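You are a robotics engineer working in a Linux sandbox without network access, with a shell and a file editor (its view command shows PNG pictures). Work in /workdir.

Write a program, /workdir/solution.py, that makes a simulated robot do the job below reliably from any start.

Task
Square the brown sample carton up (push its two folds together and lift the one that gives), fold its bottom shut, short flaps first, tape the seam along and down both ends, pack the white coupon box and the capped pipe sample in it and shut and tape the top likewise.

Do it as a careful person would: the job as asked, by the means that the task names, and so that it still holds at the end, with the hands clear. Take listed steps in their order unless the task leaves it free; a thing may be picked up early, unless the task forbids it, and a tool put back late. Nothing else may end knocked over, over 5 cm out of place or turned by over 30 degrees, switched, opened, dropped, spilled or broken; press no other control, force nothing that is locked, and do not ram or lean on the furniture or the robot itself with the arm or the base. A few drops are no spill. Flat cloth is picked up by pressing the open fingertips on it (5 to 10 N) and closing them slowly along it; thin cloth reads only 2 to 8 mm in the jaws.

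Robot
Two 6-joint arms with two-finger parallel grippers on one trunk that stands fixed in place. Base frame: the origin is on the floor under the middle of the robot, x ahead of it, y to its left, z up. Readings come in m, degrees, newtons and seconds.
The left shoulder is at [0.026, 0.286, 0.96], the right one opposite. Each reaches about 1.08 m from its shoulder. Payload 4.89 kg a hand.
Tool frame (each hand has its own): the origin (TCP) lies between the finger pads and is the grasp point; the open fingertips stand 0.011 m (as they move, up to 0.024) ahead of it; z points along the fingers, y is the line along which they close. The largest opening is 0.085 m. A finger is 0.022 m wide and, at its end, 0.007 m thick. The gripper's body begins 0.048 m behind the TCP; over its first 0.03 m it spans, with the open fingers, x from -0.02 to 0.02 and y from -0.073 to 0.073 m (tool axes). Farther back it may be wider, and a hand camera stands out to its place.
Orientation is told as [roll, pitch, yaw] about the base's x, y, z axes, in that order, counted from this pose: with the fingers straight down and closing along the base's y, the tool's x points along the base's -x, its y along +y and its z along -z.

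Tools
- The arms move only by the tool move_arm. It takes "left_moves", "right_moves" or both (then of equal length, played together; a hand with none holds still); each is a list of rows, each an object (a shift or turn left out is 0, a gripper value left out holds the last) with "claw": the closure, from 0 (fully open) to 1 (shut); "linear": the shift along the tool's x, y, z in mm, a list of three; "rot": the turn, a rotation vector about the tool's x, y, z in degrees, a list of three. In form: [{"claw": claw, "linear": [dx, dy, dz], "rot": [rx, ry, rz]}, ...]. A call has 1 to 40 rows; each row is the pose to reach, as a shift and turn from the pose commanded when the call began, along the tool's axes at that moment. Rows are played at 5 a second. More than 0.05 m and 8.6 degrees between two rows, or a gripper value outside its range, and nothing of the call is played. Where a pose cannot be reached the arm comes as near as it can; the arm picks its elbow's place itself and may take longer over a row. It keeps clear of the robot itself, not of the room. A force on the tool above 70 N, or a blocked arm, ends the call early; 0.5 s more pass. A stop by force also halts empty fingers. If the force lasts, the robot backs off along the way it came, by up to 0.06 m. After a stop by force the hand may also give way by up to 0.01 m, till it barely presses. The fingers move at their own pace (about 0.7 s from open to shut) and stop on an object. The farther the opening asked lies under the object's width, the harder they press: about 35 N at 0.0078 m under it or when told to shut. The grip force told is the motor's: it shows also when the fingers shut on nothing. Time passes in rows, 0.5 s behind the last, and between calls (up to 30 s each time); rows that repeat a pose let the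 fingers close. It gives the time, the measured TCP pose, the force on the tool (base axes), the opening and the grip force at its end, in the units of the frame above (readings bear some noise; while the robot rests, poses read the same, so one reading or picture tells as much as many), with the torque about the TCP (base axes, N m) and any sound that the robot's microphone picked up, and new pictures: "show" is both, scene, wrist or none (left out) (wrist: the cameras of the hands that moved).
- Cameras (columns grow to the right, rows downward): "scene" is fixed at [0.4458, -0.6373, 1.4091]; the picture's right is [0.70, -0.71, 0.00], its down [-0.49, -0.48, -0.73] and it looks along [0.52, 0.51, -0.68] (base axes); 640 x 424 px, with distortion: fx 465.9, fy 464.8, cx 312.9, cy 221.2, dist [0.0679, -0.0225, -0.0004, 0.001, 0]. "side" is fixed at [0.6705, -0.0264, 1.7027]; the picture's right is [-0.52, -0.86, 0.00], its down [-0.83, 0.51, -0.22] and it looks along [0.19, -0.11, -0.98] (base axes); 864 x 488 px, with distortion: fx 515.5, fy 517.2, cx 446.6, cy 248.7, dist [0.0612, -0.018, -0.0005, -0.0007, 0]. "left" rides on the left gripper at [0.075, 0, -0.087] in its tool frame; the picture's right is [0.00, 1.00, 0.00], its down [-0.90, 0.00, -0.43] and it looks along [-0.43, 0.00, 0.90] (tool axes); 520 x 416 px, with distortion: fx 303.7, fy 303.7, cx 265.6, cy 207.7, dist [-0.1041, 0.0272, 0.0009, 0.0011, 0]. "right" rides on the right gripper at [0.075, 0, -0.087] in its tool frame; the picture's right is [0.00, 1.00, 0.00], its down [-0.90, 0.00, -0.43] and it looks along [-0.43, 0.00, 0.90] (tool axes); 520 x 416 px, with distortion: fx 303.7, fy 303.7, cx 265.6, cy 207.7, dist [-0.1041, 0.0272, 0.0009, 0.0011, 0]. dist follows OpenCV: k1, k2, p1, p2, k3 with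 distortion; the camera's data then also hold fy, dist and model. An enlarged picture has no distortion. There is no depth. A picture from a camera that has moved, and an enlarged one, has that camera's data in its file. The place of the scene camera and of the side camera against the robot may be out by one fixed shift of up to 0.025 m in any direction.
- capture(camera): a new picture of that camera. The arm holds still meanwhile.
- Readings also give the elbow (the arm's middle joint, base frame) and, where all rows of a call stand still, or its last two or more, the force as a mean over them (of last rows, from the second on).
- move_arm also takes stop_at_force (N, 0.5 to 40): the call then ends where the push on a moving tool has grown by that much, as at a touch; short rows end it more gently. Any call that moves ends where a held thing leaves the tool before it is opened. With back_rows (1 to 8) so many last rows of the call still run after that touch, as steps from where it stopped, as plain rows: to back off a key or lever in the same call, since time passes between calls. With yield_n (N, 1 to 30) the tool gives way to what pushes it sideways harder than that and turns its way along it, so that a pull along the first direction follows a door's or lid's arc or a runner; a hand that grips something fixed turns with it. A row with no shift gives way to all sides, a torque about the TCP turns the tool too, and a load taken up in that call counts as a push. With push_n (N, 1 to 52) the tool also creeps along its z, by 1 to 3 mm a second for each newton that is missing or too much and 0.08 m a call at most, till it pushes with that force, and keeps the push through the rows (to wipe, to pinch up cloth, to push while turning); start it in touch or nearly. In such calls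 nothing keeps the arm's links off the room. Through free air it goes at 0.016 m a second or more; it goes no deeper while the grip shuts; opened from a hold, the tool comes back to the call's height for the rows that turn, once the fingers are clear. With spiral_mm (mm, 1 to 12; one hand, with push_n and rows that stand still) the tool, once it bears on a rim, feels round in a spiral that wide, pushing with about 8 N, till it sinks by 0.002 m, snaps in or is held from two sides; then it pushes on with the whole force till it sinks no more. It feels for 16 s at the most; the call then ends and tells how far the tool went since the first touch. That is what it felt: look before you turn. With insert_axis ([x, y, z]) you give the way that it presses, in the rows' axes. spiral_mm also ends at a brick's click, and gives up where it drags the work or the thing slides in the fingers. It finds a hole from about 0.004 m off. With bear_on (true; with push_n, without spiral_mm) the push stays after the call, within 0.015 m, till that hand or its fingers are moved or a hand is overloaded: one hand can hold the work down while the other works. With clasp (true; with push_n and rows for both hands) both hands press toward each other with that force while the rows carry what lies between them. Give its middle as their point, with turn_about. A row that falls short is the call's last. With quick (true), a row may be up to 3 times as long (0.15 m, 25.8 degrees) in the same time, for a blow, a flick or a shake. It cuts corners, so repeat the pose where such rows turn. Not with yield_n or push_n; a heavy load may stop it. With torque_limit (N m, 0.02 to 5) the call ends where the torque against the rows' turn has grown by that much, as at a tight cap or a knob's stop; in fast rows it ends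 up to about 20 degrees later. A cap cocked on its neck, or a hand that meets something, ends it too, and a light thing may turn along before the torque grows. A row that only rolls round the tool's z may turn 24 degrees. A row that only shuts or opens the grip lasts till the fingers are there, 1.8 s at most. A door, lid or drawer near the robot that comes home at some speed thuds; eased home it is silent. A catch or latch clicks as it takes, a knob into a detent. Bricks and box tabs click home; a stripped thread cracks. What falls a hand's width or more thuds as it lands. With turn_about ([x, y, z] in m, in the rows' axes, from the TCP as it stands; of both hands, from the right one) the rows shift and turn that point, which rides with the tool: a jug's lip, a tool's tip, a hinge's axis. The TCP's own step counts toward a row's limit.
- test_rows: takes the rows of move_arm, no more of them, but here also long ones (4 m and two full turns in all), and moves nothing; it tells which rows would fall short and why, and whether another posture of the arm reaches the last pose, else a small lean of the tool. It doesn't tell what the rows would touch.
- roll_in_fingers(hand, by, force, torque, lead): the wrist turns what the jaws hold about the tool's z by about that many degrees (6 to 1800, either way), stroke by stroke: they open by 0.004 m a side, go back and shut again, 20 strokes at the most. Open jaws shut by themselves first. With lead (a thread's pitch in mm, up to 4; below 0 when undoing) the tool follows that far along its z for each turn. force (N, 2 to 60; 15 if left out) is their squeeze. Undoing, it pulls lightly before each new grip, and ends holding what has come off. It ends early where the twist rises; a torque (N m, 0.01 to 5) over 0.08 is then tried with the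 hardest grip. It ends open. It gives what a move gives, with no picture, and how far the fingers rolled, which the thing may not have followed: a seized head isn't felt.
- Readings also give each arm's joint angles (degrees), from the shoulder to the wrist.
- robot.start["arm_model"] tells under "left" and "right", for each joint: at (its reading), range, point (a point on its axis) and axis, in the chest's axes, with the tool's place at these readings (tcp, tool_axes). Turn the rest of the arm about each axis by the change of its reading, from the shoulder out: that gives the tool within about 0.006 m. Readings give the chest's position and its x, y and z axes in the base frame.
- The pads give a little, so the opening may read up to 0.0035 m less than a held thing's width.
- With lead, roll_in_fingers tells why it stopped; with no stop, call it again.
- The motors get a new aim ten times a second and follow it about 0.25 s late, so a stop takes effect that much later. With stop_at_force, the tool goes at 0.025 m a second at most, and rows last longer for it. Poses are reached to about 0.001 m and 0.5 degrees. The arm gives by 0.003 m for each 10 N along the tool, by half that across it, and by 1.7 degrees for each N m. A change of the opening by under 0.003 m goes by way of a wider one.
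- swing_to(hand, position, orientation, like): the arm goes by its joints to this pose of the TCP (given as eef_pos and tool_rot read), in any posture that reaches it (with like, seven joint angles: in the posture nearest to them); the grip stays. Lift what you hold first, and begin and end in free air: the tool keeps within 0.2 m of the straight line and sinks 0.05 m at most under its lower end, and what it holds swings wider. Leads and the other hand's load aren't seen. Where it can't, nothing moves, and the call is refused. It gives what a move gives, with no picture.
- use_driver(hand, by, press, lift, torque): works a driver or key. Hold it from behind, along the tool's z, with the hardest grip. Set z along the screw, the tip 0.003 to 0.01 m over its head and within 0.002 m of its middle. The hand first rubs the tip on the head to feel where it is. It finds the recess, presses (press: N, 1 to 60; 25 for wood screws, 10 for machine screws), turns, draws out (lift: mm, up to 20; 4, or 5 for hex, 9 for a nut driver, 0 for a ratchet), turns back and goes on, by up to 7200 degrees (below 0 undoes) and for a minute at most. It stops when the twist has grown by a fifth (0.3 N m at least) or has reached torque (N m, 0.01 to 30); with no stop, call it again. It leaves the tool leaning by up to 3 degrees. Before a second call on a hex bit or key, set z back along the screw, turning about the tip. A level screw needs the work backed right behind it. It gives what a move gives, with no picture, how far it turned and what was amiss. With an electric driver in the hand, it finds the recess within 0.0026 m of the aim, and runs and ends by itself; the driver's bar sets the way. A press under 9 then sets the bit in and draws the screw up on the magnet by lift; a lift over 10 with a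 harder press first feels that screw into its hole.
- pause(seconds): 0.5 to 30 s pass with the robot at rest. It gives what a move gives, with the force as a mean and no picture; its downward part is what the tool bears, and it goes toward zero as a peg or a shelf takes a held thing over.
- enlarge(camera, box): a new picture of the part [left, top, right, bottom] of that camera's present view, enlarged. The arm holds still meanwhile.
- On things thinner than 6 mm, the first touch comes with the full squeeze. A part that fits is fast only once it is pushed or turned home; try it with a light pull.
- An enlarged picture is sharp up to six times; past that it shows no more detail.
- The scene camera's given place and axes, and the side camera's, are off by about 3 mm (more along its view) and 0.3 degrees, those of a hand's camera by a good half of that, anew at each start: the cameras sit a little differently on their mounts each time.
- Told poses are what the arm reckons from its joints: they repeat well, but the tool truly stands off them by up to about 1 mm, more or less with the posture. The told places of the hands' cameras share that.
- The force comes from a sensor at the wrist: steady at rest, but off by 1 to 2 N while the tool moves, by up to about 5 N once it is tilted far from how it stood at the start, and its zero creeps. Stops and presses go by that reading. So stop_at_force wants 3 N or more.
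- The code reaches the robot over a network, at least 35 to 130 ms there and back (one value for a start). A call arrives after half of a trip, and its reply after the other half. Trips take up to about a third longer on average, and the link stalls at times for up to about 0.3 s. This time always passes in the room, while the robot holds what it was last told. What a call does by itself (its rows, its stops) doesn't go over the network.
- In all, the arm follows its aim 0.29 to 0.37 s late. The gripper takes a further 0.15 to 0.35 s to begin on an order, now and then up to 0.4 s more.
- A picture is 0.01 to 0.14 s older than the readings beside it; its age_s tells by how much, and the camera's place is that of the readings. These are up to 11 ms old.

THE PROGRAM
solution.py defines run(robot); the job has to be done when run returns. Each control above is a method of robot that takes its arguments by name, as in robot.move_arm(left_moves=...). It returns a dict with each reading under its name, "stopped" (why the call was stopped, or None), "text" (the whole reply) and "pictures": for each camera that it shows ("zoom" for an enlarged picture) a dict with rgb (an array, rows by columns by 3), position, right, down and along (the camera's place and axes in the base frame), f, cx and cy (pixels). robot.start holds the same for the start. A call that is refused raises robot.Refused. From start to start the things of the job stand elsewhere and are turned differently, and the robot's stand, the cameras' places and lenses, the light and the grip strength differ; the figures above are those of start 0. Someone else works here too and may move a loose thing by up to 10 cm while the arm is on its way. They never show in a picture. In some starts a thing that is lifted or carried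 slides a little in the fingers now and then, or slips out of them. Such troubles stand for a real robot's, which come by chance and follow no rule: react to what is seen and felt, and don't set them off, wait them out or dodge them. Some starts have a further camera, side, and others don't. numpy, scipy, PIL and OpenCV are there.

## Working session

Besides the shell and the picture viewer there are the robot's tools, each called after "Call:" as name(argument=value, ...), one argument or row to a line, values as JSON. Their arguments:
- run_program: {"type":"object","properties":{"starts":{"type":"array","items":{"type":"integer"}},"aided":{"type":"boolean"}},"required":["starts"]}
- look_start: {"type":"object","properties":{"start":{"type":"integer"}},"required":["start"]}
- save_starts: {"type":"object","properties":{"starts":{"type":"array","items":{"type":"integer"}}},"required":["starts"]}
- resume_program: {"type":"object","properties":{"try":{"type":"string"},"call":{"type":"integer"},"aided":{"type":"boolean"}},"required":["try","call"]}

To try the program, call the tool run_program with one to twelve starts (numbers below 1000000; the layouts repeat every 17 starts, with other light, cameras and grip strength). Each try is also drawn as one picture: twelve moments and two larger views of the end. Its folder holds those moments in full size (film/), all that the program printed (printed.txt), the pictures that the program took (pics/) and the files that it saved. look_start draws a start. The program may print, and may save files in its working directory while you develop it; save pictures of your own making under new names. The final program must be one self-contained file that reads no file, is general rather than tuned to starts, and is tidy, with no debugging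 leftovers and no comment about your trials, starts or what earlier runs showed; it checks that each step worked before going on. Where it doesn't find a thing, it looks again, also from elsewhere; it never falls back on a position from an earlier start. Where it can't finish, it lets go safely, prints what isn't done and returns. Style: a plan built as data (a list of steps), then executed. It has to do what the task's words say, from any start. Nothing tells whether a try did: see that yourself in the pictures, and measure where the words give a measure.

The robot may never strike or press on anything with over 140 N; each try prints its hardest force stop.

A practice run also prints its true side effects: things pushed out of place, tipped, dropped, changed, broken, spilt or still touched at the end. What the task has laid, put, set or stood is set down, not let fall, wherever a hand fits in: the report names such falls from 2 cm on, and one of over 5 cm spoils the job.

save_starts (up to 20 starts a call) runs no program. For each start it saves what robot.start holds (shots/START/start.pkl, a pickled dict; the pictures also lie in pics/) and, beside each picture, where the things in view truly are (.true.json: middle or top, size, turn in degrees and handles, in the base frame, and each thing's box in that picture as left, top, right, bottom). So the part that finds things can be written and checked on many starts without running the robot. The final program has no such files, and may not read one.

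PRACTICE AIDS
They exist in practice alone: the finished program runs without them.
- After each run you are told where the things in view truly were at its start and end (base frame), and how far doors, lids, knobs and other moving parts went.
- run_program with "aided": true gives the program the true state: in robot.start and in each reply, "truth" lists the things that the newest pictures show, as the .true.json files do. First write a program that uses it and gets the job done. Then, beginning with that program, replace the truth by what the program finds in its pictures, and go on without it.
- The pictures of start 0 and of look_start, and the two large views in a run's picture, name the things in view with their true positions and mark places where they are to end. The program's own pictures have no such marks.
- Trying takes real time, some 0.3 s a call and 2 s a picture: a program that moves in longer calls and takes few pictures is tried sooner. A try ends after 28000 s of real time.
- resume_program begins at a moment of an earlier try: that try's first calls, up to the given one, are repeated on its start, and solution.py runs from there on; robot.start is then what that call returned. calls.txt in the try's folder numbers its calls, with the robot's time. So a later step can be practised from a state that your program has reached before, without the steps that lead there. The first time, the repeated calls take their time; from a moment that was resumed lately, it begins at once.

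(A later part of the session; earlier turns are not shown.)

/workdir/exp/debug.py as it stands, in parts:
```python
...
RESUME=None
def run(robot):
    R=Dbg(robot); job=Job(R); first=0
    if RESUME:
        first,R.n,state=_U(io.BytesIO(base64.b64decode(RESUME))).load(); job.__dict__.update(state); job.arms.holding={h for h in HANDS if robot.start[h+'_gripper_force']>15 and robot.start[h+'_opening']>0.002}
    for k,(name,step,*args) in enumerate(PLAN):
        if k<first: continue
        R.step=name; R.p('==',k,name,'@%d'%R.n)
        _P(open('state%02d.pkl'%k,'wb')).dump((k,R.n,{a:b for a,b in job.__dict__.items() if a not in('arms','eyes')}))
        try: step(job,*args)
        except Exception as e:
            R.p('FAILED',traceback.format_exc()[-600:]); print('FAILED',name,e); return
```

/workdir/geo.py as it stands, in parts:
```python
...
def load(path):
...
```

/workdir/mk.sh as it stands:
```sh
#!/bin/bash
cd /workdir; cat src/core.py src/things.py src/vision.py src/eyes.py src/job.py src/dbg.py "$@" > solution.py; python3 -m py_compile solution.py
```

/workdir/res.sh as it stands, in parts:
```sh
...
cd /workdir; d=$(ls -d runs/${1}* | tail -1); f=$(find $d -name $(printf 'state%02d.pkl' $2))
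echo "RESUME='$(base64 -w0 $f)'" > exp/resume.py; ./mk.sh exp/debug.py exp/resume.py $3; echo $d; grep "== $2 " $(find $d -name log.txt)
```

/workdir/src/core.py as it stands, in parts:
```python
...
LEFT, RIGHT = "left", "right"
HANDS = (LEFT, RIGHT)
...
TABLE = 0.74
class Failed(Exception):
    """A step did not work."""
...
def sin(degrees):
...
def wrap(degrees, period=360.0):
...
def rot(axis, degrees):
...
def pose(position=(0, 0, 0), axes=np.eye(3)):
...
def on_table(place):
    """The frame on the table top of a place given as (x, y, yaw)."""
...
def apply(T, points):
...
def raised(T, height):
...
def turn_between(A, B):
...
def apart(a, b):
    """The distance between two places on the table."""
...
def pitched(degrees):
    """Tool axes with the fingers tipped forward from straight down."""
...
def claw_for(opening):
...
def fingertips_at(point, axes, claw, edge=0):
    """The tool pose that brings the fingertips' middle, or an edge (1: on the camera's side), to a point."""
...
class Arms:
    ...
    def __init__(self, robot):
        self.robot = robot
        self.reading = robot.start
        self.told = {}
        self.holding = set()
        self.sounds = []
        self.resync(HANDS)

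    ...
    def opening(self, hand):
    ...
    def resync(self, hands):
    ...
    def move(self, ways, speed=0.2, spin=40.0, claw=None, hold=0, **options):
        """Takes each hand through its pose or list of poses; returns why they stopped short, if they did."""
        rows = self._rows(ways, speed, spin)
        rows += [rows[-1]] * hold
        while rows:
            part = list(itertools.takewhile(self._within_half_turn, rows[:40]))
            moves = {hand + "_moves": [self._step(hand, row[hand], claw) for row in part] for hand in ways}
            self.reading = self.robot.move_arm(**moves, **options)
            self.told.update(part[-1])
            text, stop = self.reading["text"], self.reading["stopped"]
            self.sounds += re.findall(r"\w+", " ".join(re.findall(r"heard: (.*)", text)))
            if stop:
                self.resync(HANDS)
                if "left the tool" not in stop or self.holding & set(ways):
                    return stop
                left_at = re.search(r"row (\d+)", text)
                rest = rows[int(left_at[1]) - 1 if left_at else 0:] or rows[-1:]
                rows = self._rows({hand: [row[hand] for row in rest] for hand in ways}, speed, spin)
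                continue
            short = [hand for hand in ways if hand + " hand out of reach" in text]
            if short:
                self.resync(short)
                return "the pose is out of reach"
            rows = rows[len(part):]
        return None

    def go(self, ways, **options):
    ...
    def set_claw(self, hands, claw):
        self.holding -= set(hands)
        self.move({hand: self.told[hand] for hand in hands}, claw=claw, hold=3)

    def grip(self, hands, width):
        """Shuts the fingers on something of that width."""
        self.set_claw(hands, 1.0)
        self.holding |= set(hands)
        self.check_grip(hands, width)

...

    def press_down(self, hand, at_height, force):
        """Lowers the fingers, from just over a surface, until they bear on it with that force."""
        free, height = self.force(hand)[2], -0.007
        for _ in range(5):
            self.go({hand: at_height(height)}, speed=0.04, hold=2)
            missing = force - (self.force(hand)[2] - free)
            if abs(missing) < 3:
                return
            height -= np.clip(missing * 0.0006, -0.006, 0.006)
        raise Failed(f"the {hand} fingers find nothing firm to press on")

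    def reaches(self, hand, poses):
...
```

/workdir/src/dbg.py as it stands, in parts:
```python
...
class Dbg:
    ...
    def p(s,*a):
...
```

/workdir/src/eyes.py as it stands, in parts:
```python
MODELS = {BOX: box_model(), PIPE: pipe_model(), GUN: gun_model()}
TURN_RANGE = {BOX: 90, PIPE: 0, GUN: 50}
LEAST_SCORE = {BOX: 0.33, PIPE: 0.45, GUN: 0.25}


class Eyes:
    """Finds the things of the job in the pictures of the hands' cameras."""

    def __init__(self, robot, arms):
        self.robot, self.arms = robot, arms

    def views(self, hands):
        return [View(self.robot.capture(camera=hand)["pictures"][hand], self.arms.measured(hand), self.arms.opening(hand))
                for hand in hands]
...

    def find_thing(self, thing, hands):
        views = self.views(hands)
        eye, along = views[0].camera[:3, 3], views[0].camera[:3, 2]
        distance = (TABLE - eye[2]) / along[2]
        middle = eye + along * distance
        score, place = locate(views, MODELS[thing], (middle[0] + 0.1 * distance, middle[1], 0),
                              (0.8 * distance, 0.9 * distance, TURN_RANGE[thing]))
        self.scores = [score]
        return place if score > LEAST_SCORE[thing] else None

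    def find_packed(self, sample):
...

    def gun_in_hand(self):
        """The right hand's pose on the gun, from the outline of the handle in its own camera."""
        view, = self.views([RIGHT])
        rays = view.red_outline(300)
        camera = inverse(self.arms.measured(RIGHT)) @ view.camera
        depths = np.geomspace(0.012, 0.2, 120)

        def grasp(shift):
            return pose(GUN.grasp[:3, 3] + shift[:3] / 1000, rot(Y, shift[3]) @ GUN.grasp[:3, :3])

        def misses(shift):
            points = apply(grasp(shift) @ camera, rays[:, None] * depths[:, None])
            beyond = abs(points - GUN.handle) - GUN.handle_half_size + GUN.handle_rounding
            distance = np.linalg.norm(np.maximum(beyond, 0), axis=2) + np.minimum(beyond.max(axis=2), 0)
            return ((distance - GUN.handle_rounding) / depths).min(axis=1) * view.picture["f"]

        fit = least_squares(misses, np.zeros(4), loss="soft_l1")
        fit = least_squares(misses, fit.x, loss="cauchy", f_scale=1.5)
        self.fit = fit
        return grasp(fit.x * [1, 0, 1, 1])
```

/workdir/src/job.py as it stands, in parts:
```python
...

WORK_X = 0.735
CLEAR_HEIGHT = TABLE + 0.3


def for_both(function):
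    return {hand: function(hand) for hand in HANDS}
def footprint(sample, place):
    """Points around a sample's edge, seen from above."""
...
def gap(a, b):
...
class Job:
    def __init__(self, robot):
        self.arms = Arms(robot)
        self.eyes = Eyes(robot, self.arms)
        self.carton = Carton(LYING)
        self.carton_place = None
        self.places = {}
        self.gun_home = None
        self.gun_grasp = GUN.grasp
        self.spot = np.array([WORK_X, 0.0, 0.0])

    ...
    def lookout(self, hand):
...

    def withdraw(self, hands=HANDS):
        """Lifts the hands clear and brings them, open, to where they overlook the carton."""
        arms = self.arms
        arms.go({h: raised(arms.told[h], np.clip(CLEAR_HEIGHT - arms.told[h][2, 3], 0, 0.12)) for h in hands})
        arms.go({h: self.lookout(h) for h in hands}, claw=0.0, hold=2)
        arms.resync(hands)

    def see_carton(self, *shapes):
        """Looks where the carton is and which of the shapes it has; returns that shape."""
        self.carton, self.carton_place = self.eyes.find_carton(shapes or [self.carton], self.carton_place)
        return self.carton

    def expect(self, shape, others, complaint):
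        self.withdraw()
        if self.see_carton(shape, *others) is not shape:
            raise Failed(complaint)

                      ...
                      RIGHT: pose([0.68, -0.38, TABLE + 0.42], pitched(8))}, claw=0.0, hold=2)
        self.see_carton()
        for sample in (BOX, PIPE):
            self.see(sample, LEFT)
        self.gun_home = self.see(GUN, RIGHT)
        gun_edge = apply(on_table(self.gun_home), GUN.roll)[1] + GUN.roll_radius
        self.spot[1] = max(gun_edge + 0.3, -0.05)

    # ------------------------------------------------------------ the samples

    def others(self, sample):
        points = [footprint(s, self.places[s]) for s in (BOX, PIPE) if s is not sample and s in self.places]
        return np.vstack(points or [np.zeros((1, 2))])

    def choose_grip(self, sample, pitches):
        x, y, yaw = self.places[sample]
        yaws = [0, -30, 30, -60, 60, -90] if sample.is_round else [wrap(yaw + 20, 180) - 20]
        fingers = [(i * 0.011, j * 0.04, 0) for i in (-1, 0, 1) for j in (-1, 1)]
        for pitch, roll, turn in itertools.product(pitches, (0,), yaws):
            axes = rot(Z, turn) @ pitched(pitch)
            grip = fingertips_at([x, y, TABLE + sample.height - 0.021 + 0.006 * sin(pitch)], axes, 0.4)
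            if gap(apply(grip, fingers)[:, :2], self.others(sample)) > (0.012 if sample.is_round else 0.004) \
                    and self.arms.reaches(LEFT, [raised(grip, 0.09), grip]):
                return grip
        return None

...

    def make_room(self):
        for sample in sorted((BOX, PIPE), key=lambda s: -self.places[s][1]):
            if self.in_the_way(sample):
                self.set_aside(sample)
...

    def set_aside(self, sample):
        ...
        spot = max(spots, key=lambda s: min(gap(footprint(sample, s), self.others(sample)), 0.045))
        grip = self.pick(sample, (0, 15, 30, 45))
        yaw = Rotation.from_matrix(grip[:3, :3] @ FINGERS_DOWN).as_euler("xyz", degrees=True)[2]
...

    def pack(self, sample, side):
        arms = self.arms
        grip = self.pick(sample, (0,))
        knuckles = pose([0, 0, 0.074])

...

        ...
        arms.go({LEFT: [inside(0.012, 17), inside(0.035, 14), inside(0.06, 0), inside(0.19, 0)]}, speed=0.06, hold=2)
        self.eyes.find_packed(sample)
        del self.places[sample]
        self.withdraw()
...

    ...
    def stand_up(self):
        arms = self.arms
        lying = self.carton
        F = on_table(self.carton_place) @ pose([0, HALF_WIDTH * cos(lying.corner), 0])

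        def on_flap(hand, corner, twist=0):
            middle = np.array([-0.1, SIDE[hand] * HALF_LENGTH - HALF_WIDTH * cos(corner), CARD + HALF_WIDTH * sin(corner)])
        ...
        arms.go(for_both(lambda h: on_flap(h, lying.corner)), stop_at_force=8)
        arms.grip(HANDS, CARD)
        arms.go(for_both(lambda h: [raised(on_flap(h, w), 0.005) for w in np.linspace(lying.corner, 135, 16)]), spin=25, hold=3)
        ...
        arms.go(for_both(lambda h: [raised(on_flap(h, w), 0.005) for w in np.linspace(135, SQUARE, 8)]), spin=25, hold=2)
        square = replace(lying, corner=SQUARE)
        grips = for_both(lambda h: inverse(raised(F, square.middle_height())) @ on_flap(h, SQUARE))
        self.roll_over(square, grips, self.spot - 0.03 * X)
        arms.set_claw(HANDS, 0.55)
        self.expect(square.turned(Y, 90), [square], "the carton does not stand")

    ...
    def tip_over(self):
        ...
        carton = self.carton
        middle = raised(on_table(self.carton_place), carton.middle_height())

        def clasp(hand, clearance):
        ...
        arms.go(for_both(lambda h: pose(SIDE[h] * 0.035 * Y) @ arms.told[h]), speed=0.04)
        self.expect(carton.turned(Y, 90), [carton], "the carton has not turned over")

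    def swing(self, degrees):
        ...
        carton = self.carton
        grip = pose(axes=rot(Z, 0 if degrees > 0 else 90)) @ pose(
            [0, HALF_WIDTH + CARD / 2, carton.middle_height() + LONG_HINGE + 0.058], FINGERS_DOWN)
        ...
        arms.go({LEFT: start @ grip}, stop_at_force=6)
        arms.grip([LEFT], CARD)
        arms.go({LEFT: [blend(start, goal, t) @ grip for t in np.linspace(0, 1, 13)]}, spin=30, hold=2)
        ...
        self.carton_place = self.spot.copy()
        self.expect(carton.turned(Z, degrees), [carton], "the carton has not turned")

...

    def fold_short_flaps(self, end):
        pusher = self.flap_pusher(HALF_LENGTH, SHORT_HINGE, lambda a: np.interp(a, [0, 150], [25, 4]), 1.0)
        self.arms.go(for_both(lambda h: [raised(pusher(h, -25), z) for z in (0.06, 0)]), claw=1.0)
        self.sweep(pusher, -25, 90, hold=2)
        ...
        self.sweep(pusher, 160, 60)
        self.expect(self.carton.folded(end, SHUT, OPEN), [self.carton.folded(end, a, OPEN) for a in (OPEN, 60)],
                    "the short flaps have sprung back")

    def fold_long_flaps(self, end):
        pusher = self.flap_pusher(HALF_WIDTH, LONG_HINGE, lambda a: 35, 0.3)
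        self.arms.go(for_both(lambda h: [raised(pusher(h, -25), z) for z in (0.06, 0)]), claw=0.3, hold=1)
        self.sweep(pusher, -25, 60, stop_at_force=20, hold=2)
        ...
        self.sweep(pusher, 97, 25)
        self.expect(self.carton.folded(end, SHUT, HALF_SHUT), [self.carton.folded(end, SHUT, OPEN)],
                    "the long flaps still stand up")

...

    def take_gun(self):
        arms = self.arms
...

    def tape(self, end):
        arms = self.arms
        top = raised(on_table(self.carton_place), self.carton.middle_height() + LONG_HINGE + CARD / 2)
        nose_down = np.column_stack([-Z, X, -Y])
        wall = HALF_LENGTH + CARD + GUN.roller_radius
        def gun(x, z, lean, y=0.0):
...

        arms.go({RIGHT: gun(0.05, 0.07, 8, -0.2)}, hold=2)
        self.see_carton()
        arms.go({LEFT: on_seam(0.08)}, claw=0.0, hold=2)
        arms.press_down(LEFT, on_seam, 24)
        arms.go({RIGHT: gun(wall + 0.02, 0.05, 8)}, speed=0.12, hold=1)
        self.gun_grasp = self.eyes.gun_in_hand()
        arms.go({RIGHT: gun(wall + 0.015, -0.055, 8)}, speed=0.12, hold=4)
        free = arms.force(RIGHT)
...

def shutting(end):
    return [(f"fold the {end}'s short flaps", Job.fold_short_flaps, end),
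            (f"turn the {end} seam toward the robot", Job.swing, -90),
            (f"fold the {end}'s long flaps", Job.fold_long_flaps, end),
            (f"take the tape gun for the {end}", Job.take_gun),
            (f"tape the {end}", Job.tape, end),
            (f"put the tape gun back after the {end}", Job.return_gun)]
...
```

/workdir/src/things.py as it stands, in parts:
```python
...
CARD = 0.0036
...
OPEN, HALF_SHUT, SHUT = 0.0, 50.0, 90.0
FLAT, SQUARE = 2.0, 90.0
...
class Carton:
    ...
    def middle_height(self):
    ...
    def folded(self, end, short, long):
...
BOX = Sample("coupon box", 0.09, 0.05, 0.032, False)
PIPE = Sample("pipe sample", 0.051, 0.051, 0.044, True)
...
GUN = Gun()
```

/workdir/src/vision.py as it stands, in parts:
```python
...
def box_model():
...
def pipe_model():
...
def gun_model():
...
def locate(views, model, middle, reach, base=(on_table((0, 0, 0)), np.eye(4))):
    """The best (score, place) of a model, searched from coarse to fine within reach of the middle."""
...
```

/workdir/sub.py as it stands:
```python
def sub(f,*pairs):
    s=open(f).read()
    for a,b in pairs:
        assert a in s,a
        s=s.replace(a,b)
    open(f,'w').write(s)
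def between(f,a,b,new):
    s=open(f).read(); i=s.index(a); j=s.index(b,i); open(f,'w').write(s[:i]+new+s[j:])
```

View /workdir/v/b.png

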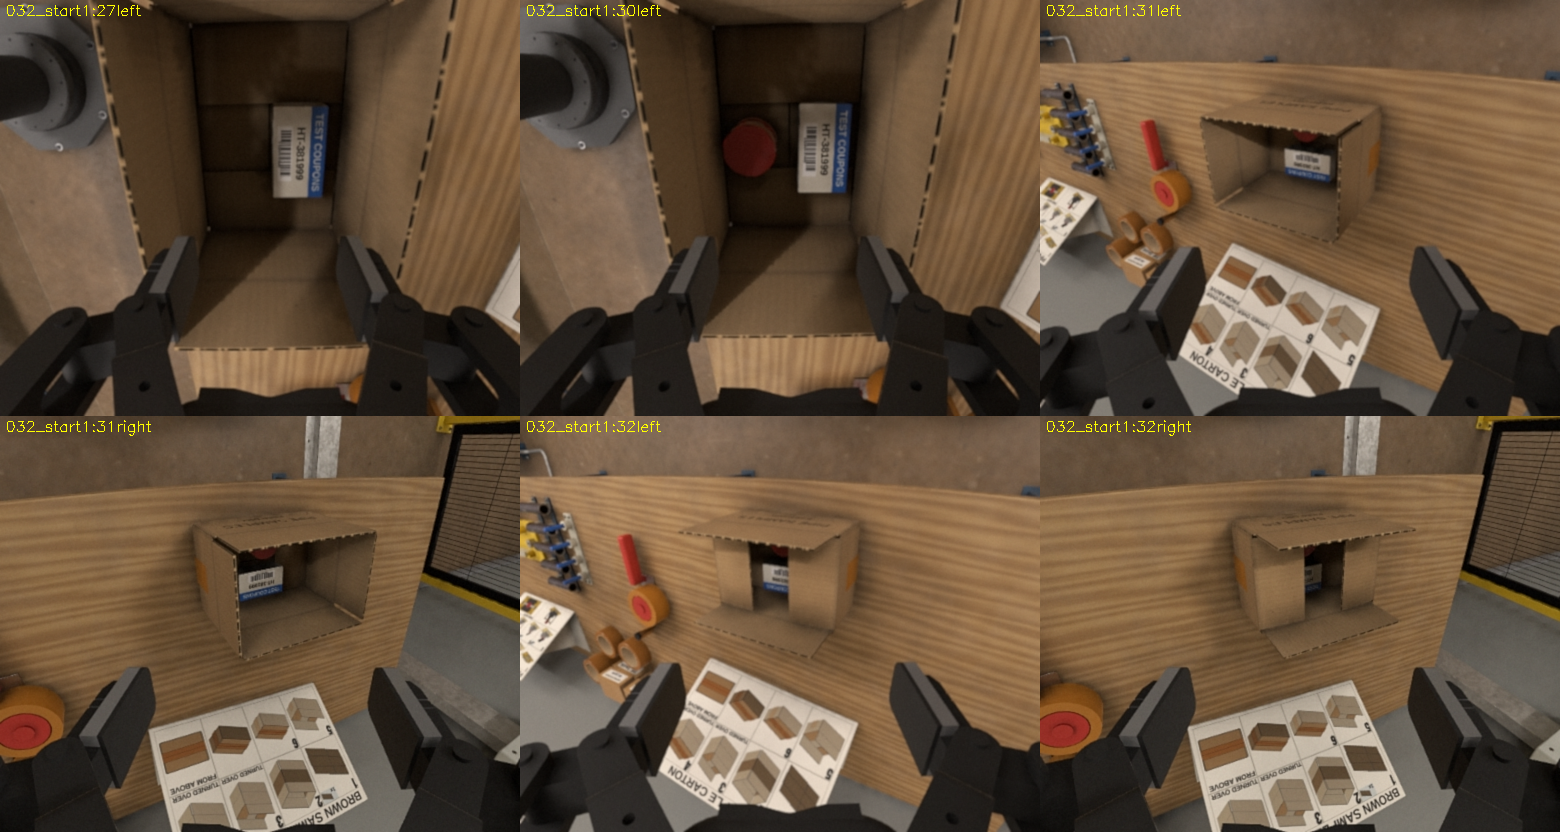

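```bash
cd /workdir && cp -r src old/src_ctx4a && cat > /tmp/e.py <<'E'
from sub import *
sub('src/core.py',
 ('self.holding = set()','self.holding = {}'),
 ('or self.holding & set(ways)','or any(hand in self.holding for hand in ways)'),
 ('''        self.holding -= set(hands)
''','''        self.holding = {hand: thing for hand, thing in self.holding.items() if hand not in hands}
'''),
 ('''    def grip(self, hands, width):
        """Shuts the fingers on something of that width."""''','''    def grip(self, hands, thing, width):
        """Shuts the fingers on a thing of that width."""'''),
 ('self.holding |= set(hands)','self.holding.update(dict.fromkeys(hands, thing))'),
 ('''    def press_down(''','''    def load(self, hand):
        """What a hand has gripped and not lost."""
        return self.holding.get(hand) if self.opening(hand) > 0.0015 else None

    def press_down('''),
 ('''        self.told = {}
''','''        self.feet = {hand: robot.start["arm_model"][hand]["point"][0] for hand in HANDS}
        self.told = {}
'''))
between('src/eyes.py','MODELS =','class Eyes','''MODELS = {BOX: box_model(), PIPE: pipe_model(), GUN: gun_model()}
TURN_RANGE = {BOX: 90, PIPE: 0, GUN: 50}
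LEAST_SCORE = {BOX: 0.33, PIPE: 0.45, GUN: 0.25}


''')
between('src/eyes.py','    def find_thing','    def gun_in_hand','''    def find_thing(self, thing, hand, near, reach, floor=0.0):
        """The place of a thing within reach of a point, or None."""
        score, place = locate(self.views([hand]), MODELS[thing], (*near[:2], 0), (reach, reach, TURN_RANGE[thing]),
                              (pose(Z * (TABLE + floor)), np.eye(4)))
        self.scores = [score]
        return place if score > LEAST_SCORE[thing] else None

''')
sub('src/eyes.py',
 ('''        fit = least_squares(misses, np.zeros(4), loss="soft_l1")
        fit = least_squares(misses, fit.x, loss="cauchy", f_scale=1.5)''',
 '''        bounds = ((-50, -10, -15, -45), (20, 10, 30, 25))
        fit = least_squares(misses, np.zeros(4), bounds=bounds, loss="soft_l1")
        fit = least_squares(misses, fit.x, bounds=bounds, loss="cauchy", f_scale=1.5)'''))
between('src/job.py','    def expect(','    # ------------------------------------------------------------ the samples','''    def check_carton(self, complaint):
        """Steps back and makes sure that the carton has the first of the shapes that the step can leave."""
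        self.withdraw()
        if self.see_carton(*self.outcomes) is not self.outcomes[0]:
            raise Failed(complaint)

    def see(self, thing, hand):
        """Looks for a thing near its last place; if it is not there, searches the table from above."""
        place = self.eyes.find_thing(thing, hand, self.places[thing], 0.11) if thing in self.places else None
        for x, y in SEARCH_POINTS[hand]:
            if place is not None:
                break
            self.lift_clear([hand])
            self.look_down(hand, (x, y), 0.36)
            place = self.eyes.find_thing(thing, hand, (x, y), 0.32)
        if place is None:
            raise Failed(f"the {thing.name} is nowhere in sight")
        self.places[thing] = place
        return place

    def has_stayed(self, thing, hand):
        before, now = self.places[thing], self.see(thing, hand)
        return apart(now, before) < 0.005 and abs(wrap(now[2] - before[2], 180)) < 5

    def look_down(self, hand, point, height):
        self.arms.go({hand: pose([point[0] - 0.5 * height, point[1], TABLE + height], pitched(8))}, claw=0.0, hold=2)

    def survey(self):
        self.withdraw()
        self.see_carton()
        self.gun_home = self.see(GUN, RIGHT)
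        for sample in (BOX, PIPE):
            self.see(sample, LEFT)
        gun_edge = apply(on_table(self.gun_home), GUN.roll)[1] + GUN.roll_radius
        self.spot[1] = max(gun_edge + 0.3, -0.05)

''')
between('src/job.py','    def withdraw(','    def see_carton','''    def lift_clear(self, hands):
        told = self.arms.told
        self.arms.move({h: raised(told[h], np.clip(CLEAR_HEIGHT - told[h][2, 3], 0, 0.12)) for h in hands})

    def withdraw(self, hands=HANDS):
        """Lifts the hands clear and brings them, open, to where they overlook the carton."""
        self.lift_clear(hands)
        self.arms.go({h: self.lookout(h) for h in hands}, claw=0.0, hold=2)
        self.arms.resync(hands)

''')
between('src/job.py','    def choose_grip(','    def make_room','''    def choose_grip(self, sample):
        """The most upright grip that is in reach and keeps the fingers off the other sample."""
        x, y, yaw = self.places[sample]
        if sample.is_round:
            yaws = [(turn, abs(turn) / 30) for turn in range(-110, 71, 20)]
        else:
            yaws = [(wrap(yaw + skew + 20, 180) - 20, 2 * abs(skew)) for skew in (0, -14, 14, -28, 28)]
        fingers = [(i * 0.011, j * 0.044, 0) for i in (-1, 0, 1) for j in (-1, 1)]
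        options = []
        for pitch, (turn, cost) in itertools.product((0, 15, 30, 45), yaws):
            grip = fingertips_at([x, y, TABLE + sample.height - 0.021 + 0.006 * sin(pitch)], rot(Z, turn) @ pitched(pitch), 0.4)
            crowding = max(0, 0.012 - gap(apply(grip, fingers)[:, :2], self.others(sample)))
            options.append((pitch + cost + 4000 * crowding, grip))
        for _, grip in sorted(options, key=lambda option: option[0]):
            if self.arms.reaches(LEFT, [raised(grip, 0.09), grip]):
                return grip
        raise Failed(f"the {sample.name} is out of reach")

    def pick(self, sample):
        arms = self.arms
        for _ in range(4):
            grip = self.choose_grip(sample)
            arms.go({LEFT: raised(grip, 0.07)}, claw=claw_for(0.078), hold=2)
            if self.has_stayed(sample, LEFT):
                break
        arms.go({LEFT: grip}, stop_at_force=8)
        arms.grip([LEFT], sample, sample.width)
        return grip

    def in_the_way(self, sample):
        place = self.places[sample]
        return footprint(sample, place)[:, 1].min() < self.spot[1] + 0.2 or apart(place, self.arms.feet[LEFT]) > 0.86

''')
sub('src/job.py',
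 ('CLEAR_HEIGHT = TABLE + 0.3\n','''CLEAR_HEIGHT = TABLE + 0.3
SEARCH_POINTS = {LEFT: [(0.82, 0.15), (0.78, 0.0), (0.9, 0.3), (0.7, 0.3)],
                 RIGHT: [(0.8, -0.5), (0.82, -0.3), (0.8, -0.7)]}
'''),
 ('        self.carton_place = None\n','        self.carton_place = None\n        self.outcomes = []\n'),
 ('self.spot = np.array([WORK_X, 0.0, 0.0])','self.spot = np.array([WORK_X, -0.15, 0.0])'),
 ('self.pick(sample, (0, 15, 30, 45))','self.pick(sample)'),
 ('''        grip = self.pick(sample, (0,))
''','''        self.look_down(LEFT, self.places[sample], 0.25)
        self.see(sample, LEFT)
        if apart(self.places[sample], arms.feet[LEFT]) > 0.88:
            self.set_aside(sample)
        grip = self.pick(sample)
'''),
 ('''        self.eyes.find_packed(sample)
''','''        if self.eyes.find_thing(sample, LEFT, self.carton_place, 0.08, 2 * CARD) is None:
            raise Failed(f"the {sample.name} does not show in the carton")
'''),
 ('''        lying = self.carton
''','''        lying = self.carton
        square = replace(lying, corner=SQUARE)
        self.outcomes = [square.turned(Y, 90), *[replace(lying, corner=w) for w in range(27, 112, 7)]]
'''),
 ('''        square = replace(lying, corner=SQUARE)
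        grips =''','        grips ='),
 ('arms.grip(HANDS, CARD)','arms.grip(HANDS, lying, CARD)'),
 ('self.expect(square.turned(Y, 90), [square], ','self.check_carton('),
 ('''        middle = raised(on_table(self.carton_place), carton.middle_height())
''','''        self.outcomes = [carton.turned(Y, 90), carton]
        middle = raised(on_table(self.carton_place), carton.middle_height())
'''),
 ('self.expect(carton.turned(Y, 90), [carton], ','self.check_carton('),
 ('''        grip = pose(axes=rot(Z, 0 if''','''        self.outcomes = [carton.turned(Z, degrees), carton]
        grip = pose(axes=rot(Z, 0 if'''),
 ('arms.grip([LEFT], CARD)','arms.grip([LEFT], carton, CARD)'),
 ('self.expect(carton.turned(Z, degrees), [carton], ','self.check_carton('),
 ('''    def fold_short_flaps(self, end):
''','''    def fold_short_flaps(self, end):
        self.outcomes = [self.carton.folded(end, angle, OPEN) for angle in (SHUT, 60, OPEN)]
'''),
 ('''self.expect(self.carton.folded(end, SHUT, OPEN), [self.carton.folded(end, a, OPEN) for a in (OPEN, 60)],
                    ''','self.check_carton('),
 ('''    def fold_long_flaps(self, end):
''','''    def fold_long_flaps(self, end):
        self.outcomes = [self.carton.folded(end, SHUT, angle) for angle in (HALF_SHUT, OPEN)]
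'''),
 ('''self.expect(self.carton.folded(end, SHUT, HALF_SHUT), [self.carton.folded(end, SHUT, OPEN)],
                    ''','self.check_carton('),
 ('''        arms.go({RIGHT: gun(0.05, 0.07, 8, -0.2)}, hold=2)
        self.see_carton()
''','''        arms.go({RIGHT: gun(0.05, 0.07, 8, -0.2)}, hold=2)
        self.check_gun()
'''),
 ('''        self.gun_grasp = self.eyes.gun_in_hand()
        arms.go({RIGHT: gun(wall + 0.015''','''        self.check_gun()
        arms.go({RIGHT: gun(wall + 0.015'''),
 ('''    def tape(self, end):
        arms = self.arms
''','''    def tape(self, end):
        arms = self.arms
        self.take_gun()
'''),
 ('''            (f"take the tape gun for the {end}", Job.take_gun),
''',''))
between('src/job.py','    def take_gun(','    def tape(','''    def look_at_gun(self):
        self.look_down(RIGHT, apply(on_table(self.places[GUN]), [0.05, 0, 0]), 0.25)
        self.see(GUN, RIGHT)

    def take_gun(self):
        arms = self.arms
        self.look_at_gun()
        for _ in range(4):
            grasp = on_table(self.places[GUN]) @ GUN.grasp
            arms.go({RIGHT: raised(grasp, 0.07)}, claw=0.3, hold=2)
            if self.has_stayed(GUN, RIGHT):
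                break
        arms.go({RIGHT: grasp}, stop_at_force=8)
        arms.grip([RIGHT], GUN, GUN.handle_width)
        self.gun_grasp = GUN.grasp
        arms.go({RIGHT: raised(grasp, 0.25)}, speed=0.12, hold=2)
        self.check_gun()

    def check_gun(self):
        """Measures how the gun sits in the fingers, and makes sure that it sits well enough to tape with."""
        self.gun_grasp = self.eyes.gun_in_hand()
        slid = np.linalg.norm((self.gun_grasp - GUN.grasp)[:3, 3])
        turned = np.linalg.norm(turn_between(self.gun_grasp, GUN.grasp))
        if slid > 0.012 or turned > 15 or abs(self.arms.opening(RIGHT) - GUN.handle_width) > 0.002:
            raise Failed("the tape gun has slipped in the fingers")

    def lay_gun_down(self):
        arms = self.arms
        home = on_table(self.gun_home)
        arms.go({RIGHT: [raised(home @ self.gun_grasp, z) for z in (0.28, 0.08)]}, speed=0.15, hold=2)
        put = home @ self.eyes.gun_in_hand()
        arms.move({RIGHT: [raised(put, z) for z in (0.06, -0.02)]}, speed=0.02, stop_at_force=7)
        arms.set_claw([RIGHT], 0.3)
        self.places[GUN] = self.gun_home
        self.lift_clear([RIGHT])

    def return_gun(self):
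        if self.arms.load(RIGHT) is GUN:
            self.lay_gun_down()
        self.look_at_gun()
        self.withdraw()
        self.see_carton()

''')
sub('src/job.py',('''

def shutting(end):''','''
    # ------------------------------------------------------------ when a step fails

    def let_go(self):
        """Sets down what the hands hold and takes them clear."""
        arms = self.arms
        sample = arms.load(LEFT)
        if sample in (BOX, PIPE):
            self.lift_clear([LEFT])
            put = pose([*self.places[sample][:2], arms.told[LEFT][2, 3]], arms.told[LEFT][:3, :3])
            arms.move({LEFT: put})
            arms.move({LEFT: raised(put, TABLE + 0.025 - put[2, 3])}, stop_at_force=5)
        arms.set_claw([h for h in HANDS if arms.load(h) is not GUN], 0.2)
        self.withdraw([LEFT])
        if arms.load(RIGHT) is GUN:
            arms.move({RIGHT: raised(arms.told[RIGHT], max(0, TABLE + 0.38 - arms.told[RIGHT][2, 3]))})
            self.lay_gun_down()
        self.withdraw([RIGHT])

    def carry_out(self, name, action, *details):
        """Tries a step until it has worked; tells whether it has."""
        self.outcomes = []
        for attempt in range(ATTEMPTS + 1):
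            try:
                if attempt:
                    self.let_go()
                    if self.see_carton(*self.outcomes) in self.outcomes[:1]:
                        return True
                if attempt < ATTEMPTS:
                    action(self, *details)
                    return True
            except (Failed, self.arms.robot.Refused) as problem:
                print(f"Trouble at the step '{name}': {problem}")
        return False


def shutting(end):'''),('WORK_X = 0.735\n','ATTEMPTS = 4\nWORK_X = 0.735\n'))
between('exp/debug.py','        try: step(job','return\n','''        try: ok=job.carry_out(name,step,*args)
        except Exception as e:
            R.p('CRASH',traceback.format_exc()[-900:]); ok=False
        if not ok: print('FAILED',name); ''')
s=open('exp/debug.py').read()
s=s.replace("def run(robot):\n    R=Dbg(robot);","_print=print\ndef run(robot):\n    global print\n    R=Dbg(robot); print=lambda *a:(R.p('!!',*a),_print(str(a)[:110]));")+"    print('DONE')\n"
s=s.replace("job.arms.holding={h for h in HANDS if","job.arms.holding={h:GUN for h in HANDS if")
open('exp/debug.py','w').write(s)
E
python3 -c "import sys;sys.path.insert(0,'.');exec(open('/tmp/e.py').read())" && ./mk.sh exp/debug.py && tail -16 exp/debug.py
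cat > st.sh <<'E'
#!/bin/bash
# st.sh runprefix : troubles per start
cd /workdir; for d in $(ls -dv runs/${1}*); do echo "## $d"; awk '/^==/{s=$2} /^#/{c=$1} /^!!/{print "  step",s,c,substr($0,4)} /CRASH/{print} /thud/{print "  thud",c}' $d/log.txt | sed "s/Trouble at the step '[^']*'//; s/; the commanded.*//; s/a move ended early//" | cut -c1-170; done
E
chmod +x st.sh
```

```text
RESUME=None
_print=print
def run(robot):
    global print
    R=Dbg(robot); print=lambda *a:(R.p('!!',*a),_print(str(a)[:110])); job=Job(R); first=0
    if RESUME:
        first,R.n,state=_U(io.BytesIO(base64.b64decode(RESUME))).load(); job.__dict__.update(state); job.arms.holding={h:GUN for h in HANDS if robot.start[h+'_gripper_force']>15 and robot.start[h+'_opening']>0.002}
    for k,(name,step,*args) in enumerate(PLAN):
        if k<first: continue
        R.step=name; R.p('==',k,name,'@%d'%R.n)
        _P(open('state%02d.pkl'%k,'wb')).dump((k,R.n,{a:b for a,b in job.__dict__.items() if a not in('arms','eyes')}))
        try: ok=job.carry_out(name,step,*args)
        except Exception as e:
            R.p('CRASH',traceback.format_exc()[-900:]); ok=False
        if not ok: print('FAILED',name); return
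    print('DONE')
```

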